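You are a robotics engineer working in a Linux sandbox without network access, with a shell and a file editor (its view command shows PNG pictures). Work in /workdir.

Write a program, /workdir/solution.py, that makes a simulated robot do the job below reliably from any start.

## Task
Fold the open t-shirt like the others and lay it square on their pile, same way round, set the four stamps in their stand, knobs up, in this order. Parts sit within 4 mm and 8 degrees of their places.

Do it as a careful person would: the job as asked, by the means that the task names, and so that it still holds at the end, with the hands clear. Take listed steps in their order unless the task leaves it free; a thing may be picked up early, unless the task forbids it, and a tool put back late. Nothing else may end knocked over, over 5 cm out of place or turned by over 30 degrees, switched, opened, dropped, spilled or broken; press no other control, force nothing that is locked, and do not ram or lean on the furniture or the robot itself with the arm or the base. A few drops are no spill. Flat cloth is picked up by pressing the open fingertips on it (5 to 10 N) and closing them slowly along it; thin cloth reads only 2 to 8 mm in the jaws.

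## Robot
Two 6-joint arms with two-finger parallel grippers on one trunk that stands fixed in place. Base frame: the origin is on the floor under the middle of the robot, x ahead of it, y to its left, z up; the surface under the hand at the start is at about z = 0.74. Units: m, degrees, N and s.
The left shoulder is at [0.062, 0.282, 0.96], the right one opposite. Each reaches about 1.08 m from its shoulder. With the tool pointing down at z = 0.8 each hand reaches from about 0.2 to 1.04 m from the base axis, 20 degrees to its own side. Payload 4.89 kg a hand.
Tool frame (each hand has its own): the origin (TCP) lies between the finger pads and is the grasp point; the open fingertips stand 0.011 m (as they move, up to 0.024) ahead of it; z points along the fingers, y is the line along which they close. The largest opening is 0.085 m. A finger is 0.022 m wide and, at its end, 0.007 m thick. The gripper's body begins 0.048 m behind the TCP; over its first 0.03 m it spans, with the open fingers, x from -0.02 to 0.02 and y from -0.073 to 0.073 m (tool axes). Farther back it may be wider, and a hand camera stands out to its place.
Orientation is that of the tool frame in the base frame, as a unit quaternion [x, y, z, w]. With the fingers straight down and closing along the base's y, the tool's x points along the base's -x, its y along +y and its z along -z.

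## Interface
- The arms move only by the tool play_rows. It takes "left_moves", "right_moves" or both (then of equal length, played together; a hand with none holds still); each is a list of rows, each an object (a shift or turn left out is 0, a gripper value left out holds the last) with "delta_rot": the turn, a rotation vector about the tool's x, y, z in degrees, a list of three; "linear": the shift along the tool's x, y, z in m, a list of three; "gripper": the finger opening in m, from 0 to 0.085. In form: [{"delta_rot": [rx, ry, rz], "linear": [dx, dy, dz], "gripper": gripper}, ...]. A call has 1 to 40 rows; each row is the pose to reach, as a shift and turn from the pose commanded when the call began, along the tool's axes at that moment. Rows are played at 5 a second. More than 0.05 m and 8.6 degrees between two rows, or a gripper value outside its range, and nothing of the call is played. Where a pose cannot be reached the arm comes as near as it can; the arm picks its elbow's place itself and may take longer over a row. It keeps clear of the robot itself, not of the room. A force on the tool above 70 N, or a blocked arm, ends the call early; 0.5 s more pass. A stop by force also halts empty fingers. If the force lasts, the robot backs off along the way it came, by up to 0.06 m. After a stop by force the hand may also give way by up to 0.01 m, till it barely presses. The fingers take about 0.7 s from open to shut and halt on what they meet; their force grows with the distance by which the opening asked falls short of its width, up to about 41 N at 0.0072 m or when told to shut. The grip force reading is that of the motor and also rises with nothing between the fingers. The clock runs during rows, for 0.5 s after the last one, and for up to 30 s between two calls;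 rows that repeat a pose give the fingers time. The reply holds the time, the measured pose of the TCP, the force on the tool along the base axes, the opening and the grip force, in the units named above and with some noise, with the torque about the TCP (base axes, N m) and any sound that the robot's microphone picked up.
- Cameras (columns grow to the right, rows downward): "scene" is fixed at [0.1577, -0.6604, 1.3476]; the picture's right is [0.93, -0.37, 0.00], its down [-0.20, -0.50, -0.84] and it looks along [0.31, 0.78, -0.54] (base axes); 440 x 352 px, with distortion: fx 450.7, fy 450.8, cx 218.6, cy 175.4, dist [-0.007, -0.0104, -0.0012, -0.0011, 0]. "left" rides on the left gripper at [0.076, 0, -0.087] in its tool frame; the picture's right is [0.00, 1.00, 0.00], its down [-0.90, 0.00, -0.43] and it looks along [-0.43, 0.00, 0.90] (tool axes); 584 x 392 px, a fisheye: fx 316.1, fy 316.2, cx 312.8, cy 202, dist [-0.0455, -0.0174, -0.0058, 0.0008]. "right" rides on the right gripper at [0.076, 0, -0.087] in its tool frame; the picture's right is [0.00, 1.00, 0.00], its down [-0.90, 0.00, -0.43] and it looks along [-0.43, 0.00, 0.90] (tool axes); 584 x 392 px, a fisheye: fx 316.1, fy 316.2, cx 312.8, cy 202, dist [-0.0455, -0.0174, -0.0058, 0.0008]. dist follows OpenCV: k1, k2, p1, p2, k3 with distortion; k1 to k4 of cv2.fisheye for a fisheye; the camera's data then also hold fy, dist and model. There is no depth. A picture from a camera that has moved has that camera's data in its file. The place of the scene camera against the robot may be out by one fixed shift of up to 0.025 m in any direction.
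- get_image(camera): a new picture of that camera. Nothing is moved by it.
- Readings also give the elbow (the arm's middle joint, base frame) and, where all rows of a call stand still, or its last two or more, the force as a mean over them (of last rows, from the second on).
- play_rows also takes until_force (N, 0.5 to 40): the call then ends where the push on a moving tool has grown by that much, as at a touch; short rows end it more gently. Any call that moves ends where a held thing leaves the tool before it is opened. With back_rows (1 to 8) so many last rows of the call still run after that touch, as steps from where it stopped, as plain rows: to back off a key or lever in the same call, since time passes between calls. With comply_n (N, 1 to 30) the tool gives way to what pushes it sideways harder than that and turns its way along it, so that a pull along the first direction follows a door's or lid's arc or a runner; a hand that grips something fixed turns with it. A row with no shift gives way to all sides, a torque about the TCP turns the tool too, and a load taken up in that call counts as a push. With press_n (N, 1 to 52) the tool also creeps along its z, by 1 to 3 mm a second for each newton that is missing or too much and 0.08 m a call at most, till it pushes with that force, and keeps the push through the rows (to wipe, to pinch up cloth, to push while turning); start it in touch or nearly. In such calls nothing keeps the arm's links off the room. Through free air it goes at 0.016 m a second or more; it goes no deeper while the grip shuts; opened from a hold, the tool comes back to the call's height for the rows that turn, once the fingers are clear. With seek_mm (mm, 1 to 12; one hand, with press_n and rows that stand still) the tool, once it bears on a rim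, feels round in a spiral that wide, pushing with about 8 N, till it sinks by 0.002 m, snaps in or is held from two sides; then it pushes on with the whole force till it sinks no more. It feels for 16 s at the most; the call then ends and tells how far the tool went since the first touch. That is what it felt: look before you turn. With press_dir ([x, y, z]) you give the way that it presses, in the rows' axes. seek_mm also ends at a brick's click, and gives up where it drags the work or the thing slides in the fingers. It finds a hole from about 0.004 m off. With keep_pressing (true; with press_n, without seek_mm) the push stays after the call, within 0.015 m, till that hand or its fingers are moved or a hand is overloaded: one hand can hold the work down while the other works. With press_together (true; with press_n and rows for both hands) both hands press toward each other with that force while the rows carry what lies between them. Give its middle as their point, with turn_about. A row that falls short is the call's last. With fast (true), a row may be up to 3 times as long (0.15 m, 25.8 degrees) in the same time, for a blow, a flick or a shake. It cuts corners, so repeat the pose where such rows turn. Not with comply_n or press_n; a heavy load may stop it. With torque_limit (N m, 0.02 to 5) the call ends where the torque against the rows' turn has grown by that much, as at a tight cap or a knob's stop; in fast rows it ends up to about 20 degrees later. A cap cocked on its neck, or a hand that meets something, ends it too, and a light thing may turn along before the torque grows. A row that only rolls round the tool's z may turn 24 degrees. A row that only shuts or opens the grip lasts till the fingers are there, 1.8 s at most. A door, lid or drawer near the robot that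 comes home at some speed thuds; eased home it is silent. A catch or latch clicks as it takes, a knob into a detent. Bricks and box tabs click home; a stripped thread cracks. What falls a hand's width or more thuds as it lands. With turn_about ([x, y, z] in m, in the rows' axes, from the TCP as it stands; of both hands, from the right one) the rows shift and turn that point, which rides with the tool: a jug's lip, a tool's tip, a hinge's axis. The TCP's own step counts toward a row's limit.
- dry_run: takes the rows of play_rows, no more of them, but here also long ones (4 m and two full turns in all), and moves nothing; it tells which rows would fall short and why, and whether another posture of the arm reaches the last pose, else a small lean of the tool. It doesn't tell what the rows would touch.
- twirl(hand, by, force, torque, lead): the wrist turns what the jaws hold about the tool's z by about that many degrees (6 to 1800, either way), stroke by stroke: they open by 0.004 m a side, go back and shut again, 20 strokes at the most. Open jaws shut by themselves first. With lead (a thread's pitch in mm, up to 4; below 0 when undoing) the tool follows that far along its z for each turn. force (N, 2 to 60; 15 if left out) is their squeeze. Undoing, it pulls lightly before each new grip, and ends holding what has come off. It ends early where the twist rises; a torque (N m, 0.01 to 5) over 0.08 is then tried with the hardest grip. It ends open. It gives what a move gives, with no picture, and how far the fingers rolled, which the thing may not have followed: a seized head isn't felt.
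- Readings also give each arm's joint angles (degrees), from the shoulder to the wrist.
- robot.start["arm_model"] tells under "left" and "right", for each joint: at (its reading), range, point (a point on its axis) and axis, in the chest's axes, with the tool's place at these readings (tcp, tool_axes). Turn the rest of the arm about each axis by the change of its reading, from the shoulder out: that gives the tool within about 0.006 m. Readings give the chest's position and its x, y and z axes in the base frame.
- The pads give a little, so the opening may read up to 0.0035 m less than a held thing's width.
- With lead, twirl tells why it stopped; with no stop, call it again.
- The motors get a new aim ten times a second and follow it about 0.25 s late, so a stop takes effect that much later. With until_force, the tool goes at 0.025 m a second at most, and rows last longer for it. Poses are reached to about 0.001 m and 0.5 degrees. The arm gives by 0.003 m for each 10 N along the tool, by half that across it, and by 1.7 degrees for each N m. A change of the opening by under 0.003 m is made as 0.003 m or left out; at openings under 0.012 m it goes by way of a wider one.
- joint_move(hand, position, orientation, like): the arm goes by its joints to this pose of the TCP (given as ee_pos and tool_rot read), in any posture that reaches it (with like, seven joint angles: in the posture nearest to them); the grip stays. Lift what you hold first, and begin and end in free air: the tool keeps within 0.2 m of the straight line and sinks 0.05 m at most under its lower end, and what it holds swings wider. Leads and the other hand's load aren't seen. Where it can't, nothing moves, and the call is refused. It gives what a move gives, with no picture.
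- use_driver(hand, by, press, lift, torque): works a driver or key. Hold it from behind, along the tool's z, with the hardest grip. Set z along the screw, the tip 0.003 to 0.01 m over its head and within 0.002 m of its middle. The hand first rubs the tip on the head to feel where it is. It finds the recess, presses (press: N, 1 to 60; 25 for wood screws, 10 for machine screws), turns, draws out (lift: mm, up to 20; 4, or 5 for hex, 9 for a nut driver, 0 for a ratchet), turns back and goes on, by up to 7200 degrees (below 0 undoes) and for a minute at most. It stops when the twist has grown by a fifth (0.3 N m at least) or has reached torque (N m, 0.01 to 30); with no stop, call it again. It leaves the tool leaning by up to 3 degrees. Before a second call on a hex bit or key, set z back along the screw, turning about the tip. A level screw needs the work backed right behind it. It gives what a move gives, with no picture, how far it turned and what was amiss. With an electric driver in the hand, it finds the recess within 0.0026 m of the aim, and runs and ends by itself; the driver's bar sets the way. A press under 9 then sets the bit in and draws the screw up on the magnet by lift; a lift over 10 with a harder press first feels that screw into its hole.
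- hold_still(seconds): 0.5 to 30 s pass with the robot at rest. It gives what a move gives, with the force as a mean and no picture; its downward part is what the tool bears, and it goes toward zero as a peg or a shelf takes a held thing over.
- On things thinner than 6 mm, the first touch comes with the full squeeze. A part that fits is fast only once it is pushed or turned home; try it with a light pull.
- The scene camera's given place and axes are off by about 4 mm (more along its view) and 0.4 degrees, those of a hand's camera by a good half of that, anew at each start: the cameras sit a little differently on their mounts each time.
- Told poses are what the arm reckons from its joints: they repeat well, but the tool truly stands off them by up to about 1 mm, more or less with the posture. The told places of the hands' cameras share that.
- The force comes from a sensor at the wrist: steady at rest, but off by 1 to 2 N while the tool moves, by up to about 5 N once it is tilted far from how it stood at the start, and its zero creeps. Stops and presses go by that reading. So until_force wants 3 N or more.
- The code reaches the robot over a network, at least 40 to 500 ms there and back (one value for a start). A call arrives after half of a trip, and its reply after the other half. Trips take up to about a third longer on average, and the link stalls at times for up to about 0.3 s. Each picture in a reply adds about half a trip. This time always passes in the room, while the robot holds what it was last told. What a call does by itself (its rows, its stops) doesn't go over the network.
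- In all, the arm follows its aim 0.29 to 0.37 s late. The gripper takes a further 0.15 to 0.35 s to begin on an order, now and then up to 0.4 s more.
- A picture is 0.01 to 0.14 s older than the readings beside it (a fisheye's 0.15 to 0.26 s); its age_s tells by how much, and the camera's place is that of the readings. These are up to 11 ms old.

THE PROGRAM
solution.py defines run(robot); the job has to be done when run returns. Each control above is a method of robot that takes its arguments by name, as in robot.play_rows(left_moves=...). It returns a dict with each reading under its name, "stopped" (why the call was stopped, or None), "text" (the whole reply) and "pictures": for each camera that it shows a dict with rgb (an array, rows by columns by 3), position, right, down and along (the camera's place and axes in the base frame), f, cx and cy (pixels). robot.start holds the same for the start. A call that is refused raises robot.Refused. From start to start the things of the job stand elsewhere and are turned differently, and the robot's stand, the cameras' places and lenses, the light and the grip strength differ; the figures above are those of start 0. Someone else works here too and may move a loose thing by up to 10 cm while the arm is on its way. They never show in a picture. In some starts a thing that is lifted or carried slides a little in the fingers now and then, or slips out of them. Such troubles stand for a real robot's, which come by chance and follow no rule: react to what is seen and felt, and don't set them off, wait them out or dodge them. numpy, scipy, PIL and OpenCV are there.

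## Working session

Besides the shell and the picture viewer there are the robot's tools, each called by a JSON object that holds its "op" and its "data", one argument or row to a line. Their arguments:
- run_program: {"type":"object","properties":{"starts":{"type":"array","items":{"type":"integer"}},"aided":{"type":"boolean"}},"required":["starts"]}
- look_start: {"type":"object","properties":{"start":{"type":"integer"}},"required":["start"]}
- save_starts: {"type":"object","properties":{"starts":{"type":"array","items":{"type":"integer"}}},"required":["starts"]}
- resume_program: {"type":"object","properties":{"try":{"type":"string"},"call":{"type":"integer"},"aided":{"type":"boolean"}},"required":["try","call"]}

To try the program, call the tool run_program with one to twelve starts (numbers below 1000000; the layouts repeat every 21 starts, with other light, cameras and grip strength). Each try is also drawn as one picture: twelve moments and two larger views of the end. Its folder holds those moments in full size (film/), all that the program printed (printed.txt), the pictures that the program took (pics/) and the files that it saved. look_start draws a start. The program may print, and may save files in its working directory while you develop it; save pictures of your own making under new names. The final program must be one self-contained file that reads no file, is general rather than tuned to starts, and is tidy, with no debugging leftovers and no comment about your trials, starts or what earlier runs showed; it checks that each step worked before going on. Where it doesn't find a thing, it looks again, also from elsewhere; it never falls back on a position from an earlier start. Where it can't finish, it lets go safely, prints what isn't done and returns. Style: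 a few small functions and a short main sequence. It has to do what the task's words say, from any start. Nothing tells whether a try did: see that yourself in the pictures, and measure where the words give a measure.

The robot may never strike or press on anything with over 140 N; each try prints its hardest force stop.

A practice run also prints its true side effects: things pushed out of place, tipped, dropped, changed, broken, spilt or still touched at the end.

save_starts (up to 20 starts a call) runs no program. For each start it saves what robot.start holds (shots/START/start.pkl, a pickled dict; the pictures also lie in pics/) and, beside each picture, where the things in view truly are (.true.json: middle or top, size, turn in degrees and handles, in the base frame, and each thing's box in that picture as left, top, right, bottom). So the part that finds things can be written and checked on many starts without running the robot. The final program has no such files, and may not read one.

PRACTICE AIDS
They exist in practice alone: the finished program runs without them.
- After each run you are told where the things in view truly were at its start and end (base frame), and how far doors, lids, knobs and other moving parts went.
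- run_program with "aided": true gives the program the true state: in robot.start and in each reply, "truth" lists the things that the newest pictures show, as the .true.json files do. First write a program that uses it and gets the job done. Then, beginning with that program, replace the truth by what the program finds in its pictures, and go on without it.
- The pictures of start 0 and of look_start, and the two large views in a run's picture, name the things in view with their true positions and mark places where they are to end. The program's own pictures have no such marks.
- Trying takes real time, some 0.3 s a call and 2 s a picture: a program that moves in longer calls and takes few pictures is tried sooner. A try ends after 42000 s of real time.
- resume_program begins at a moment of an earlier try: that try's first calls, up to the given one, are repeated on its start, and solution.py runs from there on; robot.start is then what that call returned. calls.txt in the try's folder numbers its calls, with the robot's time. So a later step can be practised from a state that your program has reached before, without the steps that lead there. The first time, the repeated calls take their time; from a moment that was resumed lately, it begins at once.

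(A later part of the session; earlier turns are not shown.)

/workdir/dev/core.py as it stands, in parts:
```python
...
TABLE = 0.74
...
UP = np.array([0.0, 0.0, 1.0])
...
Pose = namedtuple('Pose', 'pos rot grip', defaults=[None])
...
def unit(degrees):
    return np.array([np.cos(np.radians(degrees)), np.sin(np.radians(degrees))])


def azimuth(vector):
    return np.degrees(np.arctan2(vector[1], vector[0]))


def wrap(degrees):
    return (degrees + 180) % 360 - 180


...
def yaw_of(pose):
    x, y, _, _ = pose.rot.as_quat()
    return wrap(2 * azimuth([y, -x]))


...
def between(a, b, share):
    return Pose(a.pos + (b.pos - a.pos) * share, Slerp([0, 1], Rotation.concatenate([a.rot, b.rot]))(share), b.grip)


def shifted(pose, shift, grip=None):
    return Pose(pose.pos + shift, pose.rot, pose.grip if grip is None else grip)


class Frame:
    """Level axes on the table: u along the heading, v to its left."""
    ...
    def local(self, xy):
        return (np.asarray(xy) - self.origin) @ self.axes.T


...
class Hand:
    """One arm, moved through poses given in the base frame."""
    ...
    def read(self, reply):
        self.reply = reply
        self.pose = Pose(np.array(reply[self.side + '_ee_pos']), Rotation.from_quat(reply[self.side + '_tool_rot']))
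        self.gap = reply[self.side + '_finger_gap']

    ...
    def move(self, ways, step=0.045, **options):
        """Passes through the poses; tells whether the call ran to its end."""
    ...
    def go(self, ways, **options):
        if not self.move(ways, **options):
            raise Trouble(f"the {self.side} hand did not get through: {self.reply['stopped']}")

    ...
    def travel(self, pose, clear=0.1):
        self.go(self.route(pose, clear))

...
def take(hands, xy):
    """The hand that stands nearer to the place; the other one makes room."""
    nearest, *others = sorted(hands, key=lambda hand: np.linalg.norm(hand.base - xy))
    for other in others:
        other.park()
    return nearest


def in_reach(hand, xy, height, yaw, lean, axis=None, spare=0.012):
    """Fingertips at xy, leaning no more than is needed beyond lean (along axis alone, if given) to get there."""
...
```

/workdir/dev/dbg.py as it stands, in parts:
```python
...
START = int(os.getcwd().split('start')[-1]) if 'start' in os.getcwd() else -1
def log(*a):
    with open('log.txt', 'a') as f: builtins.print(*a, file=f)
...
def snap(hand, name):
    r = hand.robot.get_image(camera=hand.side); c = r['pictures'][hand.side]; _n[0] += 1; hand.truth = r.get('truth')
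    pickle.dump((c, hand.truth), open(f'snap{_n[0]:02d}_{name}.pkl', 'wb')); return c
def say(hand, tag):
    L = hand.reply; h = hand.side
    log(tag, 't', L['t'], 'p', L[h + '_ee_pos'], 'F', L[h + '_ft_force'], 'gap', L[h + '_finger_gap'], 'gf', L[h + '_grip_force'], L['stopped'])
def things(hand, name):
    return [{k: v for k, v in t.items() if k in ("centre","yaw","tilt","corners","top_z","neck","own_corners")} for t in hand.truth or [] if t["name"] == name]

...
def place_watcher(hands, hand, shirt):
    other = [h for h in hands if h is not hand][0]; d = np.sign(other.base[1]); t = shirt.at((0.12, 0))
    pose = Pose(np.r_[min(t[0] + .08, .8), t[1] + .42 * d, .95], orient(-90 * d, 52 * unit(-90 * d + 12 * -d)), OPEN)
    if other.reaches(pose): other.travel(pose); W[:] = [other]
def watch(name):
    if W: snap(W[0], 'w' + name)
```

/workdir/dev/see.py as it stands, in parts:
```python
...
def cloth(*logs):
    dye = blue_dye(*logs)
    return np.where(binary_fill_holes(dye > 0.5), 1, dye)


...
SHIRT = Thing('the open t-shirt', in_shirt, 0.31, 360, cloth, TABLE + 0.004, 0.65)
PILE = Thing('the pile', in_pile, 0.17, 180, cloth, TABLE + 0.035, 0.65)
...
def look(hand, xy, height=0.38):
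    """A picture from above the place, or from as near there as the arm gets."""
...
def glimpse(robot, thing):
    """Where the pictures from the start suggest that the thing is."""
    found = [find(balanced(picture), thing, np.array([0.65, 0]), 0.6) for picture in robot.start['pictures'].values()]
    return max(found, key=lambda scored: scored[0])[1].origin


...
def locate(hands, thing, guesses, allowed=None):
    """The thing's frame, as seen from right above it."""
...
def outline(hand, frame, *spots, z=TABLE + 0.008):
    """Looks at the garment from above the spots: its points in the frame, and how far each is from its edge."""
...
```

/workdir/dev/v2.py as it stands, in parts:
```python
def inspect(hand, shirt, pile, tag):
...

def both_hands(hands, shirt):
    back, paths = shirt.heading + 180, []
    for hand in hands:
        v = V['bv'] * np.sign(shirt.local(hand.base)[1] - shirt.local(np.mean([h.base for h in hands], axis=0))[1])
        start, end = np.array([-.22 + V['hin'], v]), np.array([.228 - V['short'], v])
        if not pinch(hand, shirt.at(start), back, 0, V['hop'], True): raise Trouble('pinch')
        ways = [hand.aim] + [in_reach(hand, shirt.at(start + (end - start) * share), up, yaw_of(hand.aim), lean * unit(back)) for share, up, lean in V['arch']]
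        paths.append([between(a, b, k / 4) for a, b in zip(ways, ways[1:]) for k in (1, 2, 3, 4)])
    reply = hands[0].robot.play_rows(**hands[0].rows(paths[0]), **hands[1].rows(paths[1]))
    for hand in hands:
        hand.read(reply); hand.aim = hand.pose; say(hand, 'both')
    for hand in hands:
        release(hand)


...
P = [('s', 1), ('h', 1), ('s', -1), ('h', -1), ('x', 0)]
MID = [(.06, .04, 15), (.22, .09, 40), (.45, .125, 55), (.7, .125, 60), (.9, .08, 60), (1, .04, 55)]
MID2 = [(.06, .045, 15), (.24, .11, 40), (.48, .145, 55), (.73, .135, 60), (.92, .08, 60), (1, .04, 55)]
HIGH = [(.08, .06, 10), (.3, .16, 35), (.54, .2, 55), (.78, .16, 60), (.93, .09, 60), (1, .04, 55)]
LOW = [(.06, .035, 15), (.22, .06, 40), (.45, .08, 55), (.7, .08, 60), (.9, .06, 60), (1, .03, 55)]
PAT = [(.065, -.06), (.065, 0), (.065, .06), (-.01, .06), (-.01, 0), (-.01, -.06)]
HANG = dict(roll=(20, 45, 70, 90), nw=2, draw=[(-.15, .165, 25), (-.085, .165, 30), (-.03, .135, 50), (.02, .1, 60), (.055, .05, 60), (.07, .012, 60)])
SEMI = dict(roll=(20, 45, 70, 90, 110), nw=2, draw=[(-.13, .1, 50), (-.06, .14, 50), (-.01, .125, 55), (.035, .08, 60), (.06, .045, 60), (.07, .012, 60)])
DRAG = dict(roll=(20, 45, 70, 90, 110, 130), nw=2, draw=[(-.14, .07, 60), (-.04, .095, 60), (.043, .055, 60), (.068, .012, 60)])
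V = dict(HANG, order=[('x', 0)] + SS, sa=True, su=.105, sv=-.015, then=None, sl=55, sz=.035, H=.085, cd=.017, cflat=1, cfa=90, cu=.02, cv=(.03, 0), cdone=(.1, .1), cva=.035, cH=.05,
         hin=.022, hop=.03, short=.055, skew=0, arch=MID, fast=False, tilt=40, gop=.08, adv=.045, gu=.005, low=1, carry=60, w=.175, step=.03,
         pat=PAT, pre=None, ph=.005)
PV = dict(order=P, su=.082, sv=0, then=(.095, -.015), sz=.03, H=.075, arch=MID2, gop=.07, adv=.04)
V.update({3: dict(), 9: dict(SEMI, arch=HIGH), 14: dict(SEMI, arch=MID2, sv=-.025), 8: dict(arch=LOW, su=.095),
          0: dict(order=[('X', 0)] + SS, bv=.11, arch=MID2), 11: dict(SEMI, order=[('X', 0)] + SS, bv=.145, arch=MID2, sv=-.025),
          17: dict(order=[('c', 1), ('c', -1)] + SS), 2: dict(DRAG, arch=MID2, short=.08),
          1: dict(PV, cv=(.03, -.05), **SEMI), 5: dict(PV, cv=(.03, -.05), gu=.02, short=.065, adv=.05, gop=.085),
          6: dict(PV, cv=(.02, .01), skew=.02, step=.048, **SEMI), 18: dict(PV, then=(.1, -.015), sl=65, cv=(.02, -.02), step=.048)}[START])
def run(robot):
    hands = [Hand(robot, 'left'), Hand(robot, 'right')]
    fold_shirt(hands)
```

```bash
cd /workdir
cat > dev/shirt.py <<'E'


# ---------------------------------------------------------------- the t-shirt

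def pinch(hand, xy, facing, opening):
    """Presses the open fingertips on the cloth and shuts them along the way that they face."""
    yaw = min((facing + 90, facing - 90), key=lambda y: abs(wrap(y - azimuth(xy - hand.base))))
    pose = in_reach(hand, xy, 0.005, yaw, np.zeros(2), unit(yaw), 0.004)._replace(grip=opening)
    hand.travel(shifted(pose, 0.02 * UP))
    hand.go([pose])
    creep = np.r_[-0.003 * unit(facing), 0]
    shutting = [shifted(pose, creep * share, opening * (1 - share) * (share < 0.8)) for share in (0.17, 0.34, 0.51, 0.68, 1)]
    hand.move([pose] * 4 + shutting + shutting[-1:] * 3, press_n=7, press_dir=pose.rot.inv().apply(-UP).tolist())
    say(hand, 'pinch')
    if hand.gap < 0.0018:
        hand.move([shifted(hand.aim, 0.004 * UP, opening)] * 2)
    return 0.0018 < hand.gap < 0.015


def release(hand, opening=0.03):
    """Opens the upper finger more than the lower one and draws both back out of the cloth."""
    _, y, z = hand.aim.rot.as_matrix().T
    opened = shifted(hand.aim, 0.5 * opening * y * y[2], opening)
    hand.move([opened] * 3 + [shifted(opened, -0.035 * z * (1, 1, V['rz']))], step=0.02)


def turn_over(hand, xy, lean, rise, height):
    """Carries the pinched cloth in an arch to xy, the fingertips trailing, and lets go."""
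    start = hand.aim
    end = in_reach(hand, xy, height, yaw_of(start), lean)
    shares = np.linspace(0, 1, V['n'])[1:]
    eased = 0.35 * (1 - np.cos(np.pi * shares)) + 0.3 * shares
    hand.move([shifted(between(start, end, e), rise * np.sin(np.pi * s) * UP) for s, e in zip(shares, eased)])
    say(hand, 'over')
    release(hand, V['rop'])


def fold_sleeve(hand, shirt, side, inner):
    points, _ = outline(hand, shirt, (0.09, 0.12 * side))
    upper = points[points[:, 0] > 0]
    cuff = upper[(upper[:, 1] * side).argmax()]
    log('cuff', cuff)
    if cuff[1] * side < 0.13:
        return True
    if pinch(hand, shirt.at(cuff - (V['iu'], V['iv'] * side)), shirt.heading - V['face'] * side, V['sop']):
        turn_over(hand, shirt.at((V['su'] + .015 - V['iu'], (V['sv'][inner] + V['iv'] - .032) * side)), V['sl'] * unit(shirt.heading + 90 * side), V['H'], V['sz'][inner])


def extent(points):
    """Where the cloth begins and ends along its frame, and its middle across it."""
    middle = np.mean(np.percentile(points[:, 1], [3, 97]))
    begin, end = points[abs(points[:, 1] - middle) < 0.02, 0].min(), points[:, 0].max()
    u, v = points.T
    log('extent', begin.round(3), end.round(3), middle.round(3), [(round(float(x), 2), float(v[abs(u - x) < .003].min().round(3)), float(v[abs(u - x) < .003].max().round(3))) for x in np.linspace(begin + .025, end - .04, 5)])
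    return begin, end, middle


def fold_in_half(hand, shirt):
    back = shirt.heading + 180
    start, end = np.array([-0.22 + V['hin'], 0]), np.array([0.226 - V['short'], 0])
    if pinch(hand, shirt.at(start), back, V['hop']):
        yaw = yaw_of(hand.aim)
        ways = [in_reach(hand, shirt.at(start + (end - start) * share), up, yaw, lean * unit(back)) for share, up, lean in V['arch']]
        hand.move(ways, step=V['hstep'])
        say(hand, 'over')
        release(hand)
        return True


def survey_pile(hands, shirt):
    """The pile's frame, heading from its collar to its fold, and the height of its top, found by touch."""
    def beside_shirt(places):
        return np.linalg.norm(places - shirt.origin, axis=-1) > 0.3

    pile = locate(hands, PILE, shirt.at([(0, -0.4), (0, 0.4)]), beside_shirt)
    hand = take(hands, pile.origin)
    TAG[0] = 'pile'
    picture = look(hand, pile.origin)
    true = max(things(hand, 'folded blue t-shirt'), key=lambda t: t['centre'][2])
    ph = true['yaw'] + 90
    ph += 180 * (np.cos(np.radians(ph - shirt.heading)) > 0)
    log('pile', np.array(true['centre'][:2]), ph, pile.origin, pile.heading)
    return Frame(true['centre'][:2], ph), .782


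def grip_fold(hand, edge, heading, yaw):
    """Slips one finger under the fold's edge while the other comes down on it."""
    inward = unit(heading)
    rot = in_reach(hand, edge, 0, yaw, V['tilt'] * inward, inward).rot
    _, y, z = rot.as_matrix().T
    y = y * np.sign(y[:2] @ inward)

    def lower_tip_at(depth, height, opening):
        reach = np.sqrt(0.057 ** 2 - (opening / 2 - 0.007) ** 2) - 0.033
        return Pose(np.r_[edge + depth * inward, TABLE + height + 0.007 * abs(y[2])] - reach * z + opening / 2 * y, rot, opening)

    start = lower_tip_at(-0.008, 0.001, V['gop'])
    hand.travel(shifted(start, 0.03 * UP))
    hand.go([shifted(start, 0.01 * UP), start])
    hand.move([lower_tip_at(V['first'], 0.001, V['gop'])], step=V['gstep']); say(hand, 'under'); snap(hand, 'under')
    shutting = [lower_tip_at(V['first'] + V['adv'] * share, 0.001 + V['glift'] * share, V['gop'] * (1 - share)) for share in np.arange(1, 9) / 8]
    hand.move(shutting + shutting[-1:] * 2)
    say(hand, 'fold grip'); snap(hand, 'grip')
    return hand.gap > 0.002


def opening_upward(pose, gaps):
    y = pose.rot.apply([0, 1, 0])
    return [shifted(pose, 0.5 * gap * y * np.sign(y[2]), gap) for gap in gaps]


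def slip_out(hand, way):
    """Opens the upper finger alone and draws the lower one out from under the cloth."""
    opened = opening_upward(hand.aim, (0.012, 0.024, 0.04, 0.04))
    hand.move(opened + [shifted(opened[-1], np.r_[0.07 * way, 0.004])], step=0.02)


def lay_on_pile(hand, shirt, pile, top):
    """Takes the packet by its far side, turns it over like a page and lays it on the pile."""
    TAG[0] = 'packet'
    points = outline(hand, shirt, (0.1, 0), z=TABLE + 0.015)[0]
    begin, end, middle = extent(points)
    toward = np.sign(shirt.local(pile.origin)[1])
    u = (begin + end) / 2 + V['gu']
    edge = shirt.at((u, -toward * (-toward * points[abs(points[:, 0] - u) < 0.01, 1]).max()))
    inward, out = shirt.heading + 90 * toward, pile.heading + 180 + 90 * toward
    yaw = min((inward + 90, inward - 90), key=lambda y: abs(wrap(y - azimuth(edge - hand.base))))
    if not grip_fold(hand, edge, inward, yaw):
        return False
    new_yaw = yaw + out - inward
    inward, out = unit(inward), unit(out)
    hang, hinge = V['w'] - V['D'], edge + (V['first'] + V['adv'] + V['w'] - V['D']) * inward

    def at(xy, height, yaw, lean):
        return in_reach(hand, xy, height, yaw, lean, unit(yaw + 90))
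    ways = [at(hinge - hang * unit(a)[0] * inward, 0.015 + hang * unit(a)[1], yaw, np.interp(a, (0, 90), (V['tilt'], 0)) * inward) for a in (20, 45, 70, 90)]
    hand.move(ways, step=V['step']); snap(hand, 'roll')
    rise, line, last = top - TABLE, pile.at((-V['gu'], 0)), .093 - V['D'] - V['pull']
    draw = [at(line + (last + s * hang) * out, rise + up * hang + .012, new_yaw, -ln * out) for s, up, ln in V['draw']]
    hand.move(draw[:2], step=V['step']); say(hand, 'hang'); watch('up'); snap(hand, 'hang')
    hand.move(draw[2:], step=V['step'])
    say(hand, 'laid')
    if V['pull']:
        laid = hand.aim
        again = shifted(laid, np.r_[V['back'] * out, 0], 0)
        opened = opening_upward(laid, (.012, .024, .036, .036))
        hand.move(opened + opening_upward(again, (.036, .036, .024, .012, 0, 0, 0)), step=.015); say(hand, 'regrip'); snap(hand, 'regrip')
        hand.move([shifted(again, np.r_[share * V['pull'] * out, up * V['plift']]) for share, up in ((0, .7), (.4, 1), (.8, .7), (1, 0))], step=.015)
    slip_out(hand, out)
    return True


def until_done(step, *arguments, tries=3):
    for _ in range(tries):
        if step(*arguments):
            return
    log('NOT DONE', step.__name__)


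def fold_shirt(hands):
    shirt = locate(hands, SHIRT, [glimpse(hands[0].robot, SHIRT)])
    log('SHIRT', shirt.origin, shirt.heading)
    pile, top = survey_pile(hands, shirt)
    hand = take(hands, pile.origin); H[:] = [hand]
    place_watcher(hands, hand, shirt); until_done(fold_in_half, hand, shirt)
    TAG[0] = 'half'
    toward = np.sign(shirt.local(pile.origin)[1])
    until_done(fold_sleeve, hand, shirt, -toward, 0)
    until_done(fold_sleeve, hand, shirt, toward, 1)
    until_done(lay_on_pile, hand, shirt, pile, top)
    inspect(hand, shirt, pile, 'end')
    if V['pat']:
        pat(hand, pile, top, V['pat']); inspect(hand, shirt, pile, 'fin')
E
python3 - <<'E'
s=open('/workdir/dev/v2_023.py').read()
a=s.index('def both_hands')
s=s[:a]+'''MID = [(.06, .04, 15), (.22, .09, 40), (.45, .125, 55), (.7, .125, 60), (.9, .08, 60), (1, .04, 55)]
MID2 = [(.06, .045, 15), (.24, .11, 40), (.48, .145, 55), (.73, .135, 60), (.92, .08, 60), (1, .04, 55)]
MID0 = [(.06, .04, 15), (.22, .08, 40), (.45, .105, 55), (.7, .105, 60), (.9, .07, 60), (1, .035, 55)]
PAT = [(.065, -.06), (.065, 0), (.065, .06), (-.01, .06), (-.01, 0), (-.01, -.06)]
DRAW = [(-1.6, 1.1, 25), (-1.15, 1.1, 30), (-.72, .88, 50), (-.35, .62, 60), (-.1, .27, 60), (0, 0, 60)]
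V = dict(su=.095, sv=(0, -.035), sl=55, sz=(.035, .04), H=.075, iu=.015, iv=.032, face=60, sop=.03, n=13, rop=.03, rz=1,
         hin=.022, hop=.03, short=.07, arch=MID, hstep=.03,
         tilt=58, gop=.075, first=.04, adv=.015, glift=.015, gstep=.01, gu=.005, w=.175, D=.05, step=.03, draw=DRAW, pull=0, back=.03, plift=.02,
         pat=PAT, ph=.005)
SM = dict(iv=.025, iu=.01, sop=.024)
RG = dict(pull=.03, w=.17)
V.update({3: dict(), 9: dict(SM, **RG), 14: dict(RG, sl=65, first=.05), 17: dict(SM, sl=65, tilt=50, gop=.07, gstep=.03),
          0: dict(RG, rop=.05, rz=.2), 11: dict(SM, face=75, first=.05, gstep=.03), 8: dict(RG, n=21, H=.06, hstep=.045),
          1: dict(tilt=35, gop=.085, first=.01, adv=.05, glift=.003, sv=(-.04, -.005), D=.04, **SM),
          5: dict(RG, tilt=45, gop=.085, first=.025, adv=.035, glift=.005, sv=(-.025, -.025), D=.04, back=.022, face=90),
          2: dict(SM, rop=.05, rz=.2, arch=MID0, hop=.024, hin=.018, sv=(0, -.045)), 6: dict(RG, sz=(.05, .055), sl=70, sv=(-.01, -.045), back=.035, first=.05), 18: dict(RG, **SM)}[START])
def run(robot):
    hands = [Hand(robot, 'left'), Hand(robot, 'right')]
    fold_shirt(hands)
'''
open('/workdir/dev/v2.py','w').write(s)
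E
cat dev/t6.py; bash dev/mk.sh core.py see.py shirt.py dbg.py v2.py tail.py
```

```text
# offline smoke test of the shirt code against a stub robot that replays one picture
import pickle,os,sys,json
D='/tmp/x_start'+(sys.argv+['3'])[1]; os.makedirs(D,exist_ok=True); os.chdir(D); open('log.txt','w')
exec(open('/workdir/solution.py').read())
class Stub:
    def __init__(s):
        s.start=pickle.load(open('/workdir/shots/3/start.pkl','rb')); s.r=dict(s.start); s.r['stopped']=None; s.r['t']=0
    def play_rows(s,**k):
        for h in ('left','right'):
            if h+'_moves' in k:
                row=k[h+'_moves'][-1]; R=Rotation.from_quat(s.r[h+'_tool_rot'])
                s.r[h+'_ee_pos']=list(np.array(s.r[h+'_ee_pos'])+R.apply(row['linear'])); s.r[h+'_tool_rot']=list((R*Rotation.from_rotvec(row['delta_rot'],degrees=True)).as_quat()); s.r[h+'_finger_gap']=.004
        return dict(s.r)
    def dry_run(s,**k): return {'text':'ok'}
    def get_image(s,camera):
        if s.r[camera+'_ee_pos'][1]>.52: c=pickle.load(open('/workdir/runs/007_start17/snap01_pile.pkl','rb'))[0]
        else: c=s.start['pictures']['left']
        return {'pictures':{camera:c}}
run(Stub()); print(open('log.txt').read()[-2500:])
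```

```bash
cd /workdir; sed -i "s/return {'pictures':{camera:c}}/return {'pictures':{camera:c},'truth':[dict(name='folded blue t-shirt',centre=[.78,.65,.77],yaw=80)]}/" dev/t6.py; for s in 9 1; do python3 dev/t6.py $s | tail -22 | cut -c1-200; done
```

```text
0.254]
pinch t 0 p [np.float64(0.639516824974618), np.float64(0.47652091549458225), np.float64(0.768)] F [0.0, 0.0, 0.0] gap 0.004 gf 0.1 None
over t 0 p [np.float64(0.6553211921143095), np.float64(0.1845092871437372), np.float64(0.8033728461189933)] F [0.0, 0.0, 0.0] gap 0.004 gf 0.1 None
cuff [ 0.112 -0.254]
pinch t 0 p [np.float64(0.639516824974618), np.float64(0.47652091549458225), np.float64(0.7679999999999999)] F [0.0, 0.0, 0.0] gap 0.004 gf 0.1 None
over t 0 p [np.float64(0.6553211921143095), np.float64(0.1845092871437372), np.float64(0.8033728461189933)] F [0.0, 0.0, 0.0] gap 0.004 gf 0.1 None
NOT DONE fold_sleeve
extent -0.206 0.228 -0.002 [(-0.18, -0.16, 0.142), (-0.09, -0.16, 0.126), (0.0, -0.16, 0.11), (0.1, -0.238, 0.236), (0.19, -0.148, 0.142)]
under t 0 p [np.float64(0.7392133133571234), np.float64(0.18876735386711968), np.float64(0.7867682192341771)] F [0.0, 0.0, 0.0] gap 0.004 gf 0.1 None
fold grip t 0 p [np.float64(0.7398417853635543), np.float64(0.17677539360799976), np.float64(0.7744257613710539)] F [0.0, 0.0, 0.0] gap 0.004 gf 0.1 None
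hang t 0 p [np.float64(0.7553668930697424), np.float64(0.5390925609214492), np.float64(0.9499185842870422)] F [0.0, 0.0, 0.0] gap 0.004 gf 0.1 None
laid t 0 p [np.float64(0.7807922134077591), np.float64(0.6832867179123998), np.float64(0.8124282032302756)] F [0.0, 0.0, 0.0] gap 0.004 gf 0.1 None
regrip t 0 p [np.float64(0.786001658737767), np.float64(0.712830950502766), np.float64(0.8124282032302756)] F [0.0, 0.0, 0.0] gap 0.004 gf 0.1 None
END [] [{'centre': [0.78, 0.65, 0.77], 'yaw': 80}]
pat t 0 p [np.float64(0.8335936132857777), np.float64(0.5796244032709168), np.float64(0.8099999999999998)] F [0.0, 0.0, 0.0] gap 0.004 gf 0.1 None
pat t 0 p [np.float64(0.8440125039457935), np.float64(0.6387128684516493), np.float64(0.8099999999999998)] F [0.0, 0.0, 0.0] gap 0.004 gf 0.1 None
pat t 0 p [np.float64(0.8544313946058094), np.float64(0.6978013336323818), np.float64(0.8099999999999998)] F [0.0, 0.0, 0.0] gap 0.004 gf 0.1 None
pat t 0 p [np.float64(0.7805708131298937), np.float64(0.7108249469574016), np.float64(0.8099999999999998)] F [0.0, 0.0, 0.0] gap 0.004 gf 0.1 None
pat t 0 p [np.float64(0.770151922469878), np.float64(0.6517364817766691), np.float64(0.8099999999999998)] F [0.0, 0.0, 0.0] gap 0.004 gf 0.1 None
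pat t 0 p [np.float64(0.7597330318098621), np.float64(0.5926480165959366), np.float64(0.8099999999999998)] F [0.0, 0.0, 0.0] gap 0.004 gf 0.1 None
FIN [] [{'centre': [0.78, 0.65, 0.77], 'yaw': 80}]

over t 0 p [np.float64(0.6537511134270212), np.float64(0.21446817318637457), np.float64(0.8033728461189933)] F [0.0, 0.0, 0.0] gap 0.004 gf 0.1 None
cuff [ 0.112 -0.254]
pinch t 0 p [np.float64(0.639516824974618), np.float64(0.47652091549458225), np.float64(0.768)] F [0.0, 0.0, 0.0] gap 0.004 gf 0.1 None
over t 0 p [np.float64(0.6537511134270212), np.float64(0.2144681731863745), np.float64(0.8033728461189933)] F [0.0, 0.0, 0.0] gap 0.004 gf 0.1 None
cuff [ 0.112 -0.254]
pinch t 0 p [np.float64(0.639516824974618), np.float64(0.47652091549458225), np.float64(0.768)] F [0.0, 0.0, 0.0] gap 0.004 gf 0.1 None
over t 0 p [np.float64(0.6537511134270212), np.float64(0.2144681731863745), np.float64(0.8033728461189933)] F [0.0, 0.0, 0.0] gap 0.004 gf 0.1 None
NOT DONE fold_sleeve
extent -0.206 0.228 -0.002 [(-0.18, -0.16, 0.142), (-0.09, -0.16, 0.126), (0.0, -0.16, 0.11), (0.1, -0.238, 0.236), (0.19, -0.148, 0.142)]
under t 0 p [np.float64(0.7396769077715007), np.float64(0.17992144547871713), np.float64(0.7788904319583513)] F [0.0, 0.0, 0.0] gap 0.004 gf 0.1 None
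fold grip t 0 p [np.float64(0.7392415496731706), np.float64(0.18822857286106373), np.float64(0.7673212548200861)] F [0.0, 0.0, 0.0] gap 0.004 gf 0.1 None
hang t 0 p [np.float64(0.759317389111665), np.float64(0.561496937302477), np.float64(0.966418584287042)] F [0.0, 0.0, 0.0] gap 0.004 gf 0.1 None
laid t 0 p [np.float64(0.7877381405144362), np.float64(0.7226790280328881), np.float64(0.8124282032302753)] F [0.0, 0.0, 0.0] gap 0.004 gf 0.1 None
END [] [{'centre': [0.78, 0.65, 0.77], 'yaw': 80}]
pat t 0 p [np.float64(0.8335936132857777), np.float64(0.5796244032709169), np.float64(0.8099999999999998)] F [0.0, 0.0, 0.0] gap 0.004 gf 0.1 None
pat t 0 p [np.float64(0.8440125039457935), np.float64(0.6387128684516494), np.float64(0.8099999999999998)] F [0.0, 0.0, 0.0] gap 0.004 gf 0.1 None
pat t 0 p [np.float64(0.8544313946058094), np.float64(0.697801333632382), np.float64(0.8099999999999998)] F [0.0, 0.0, 0.0] gap 0.004 gf 0.1 None
pat t 0 p [np.float64(0.7805708131298937), np.float64(0.7108249469574017), np.float64(0.8099999999999998)] F [0.0, 0.0, 0.0] gap 0.004 gf 0.1 None
pat t 0 p [np.float64(0.770151922469878), np.float64(0.6517364817766692), np.float64(0.8099999999999998)] F [0.0, 0.0, 0.0] gap 0.004 gf 0.1 None
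pat t 0 p [np.float64(0.7597330318098621), np.float64(0.5926480165959367), np.float64(0.8099999999999998)] F [0.0, 0.0, 0.0] gap 0.004 gf 0.1 None
FIN [] [{'centre': [0.78, 0.65, 0.77], 'yaw': 80}]
```

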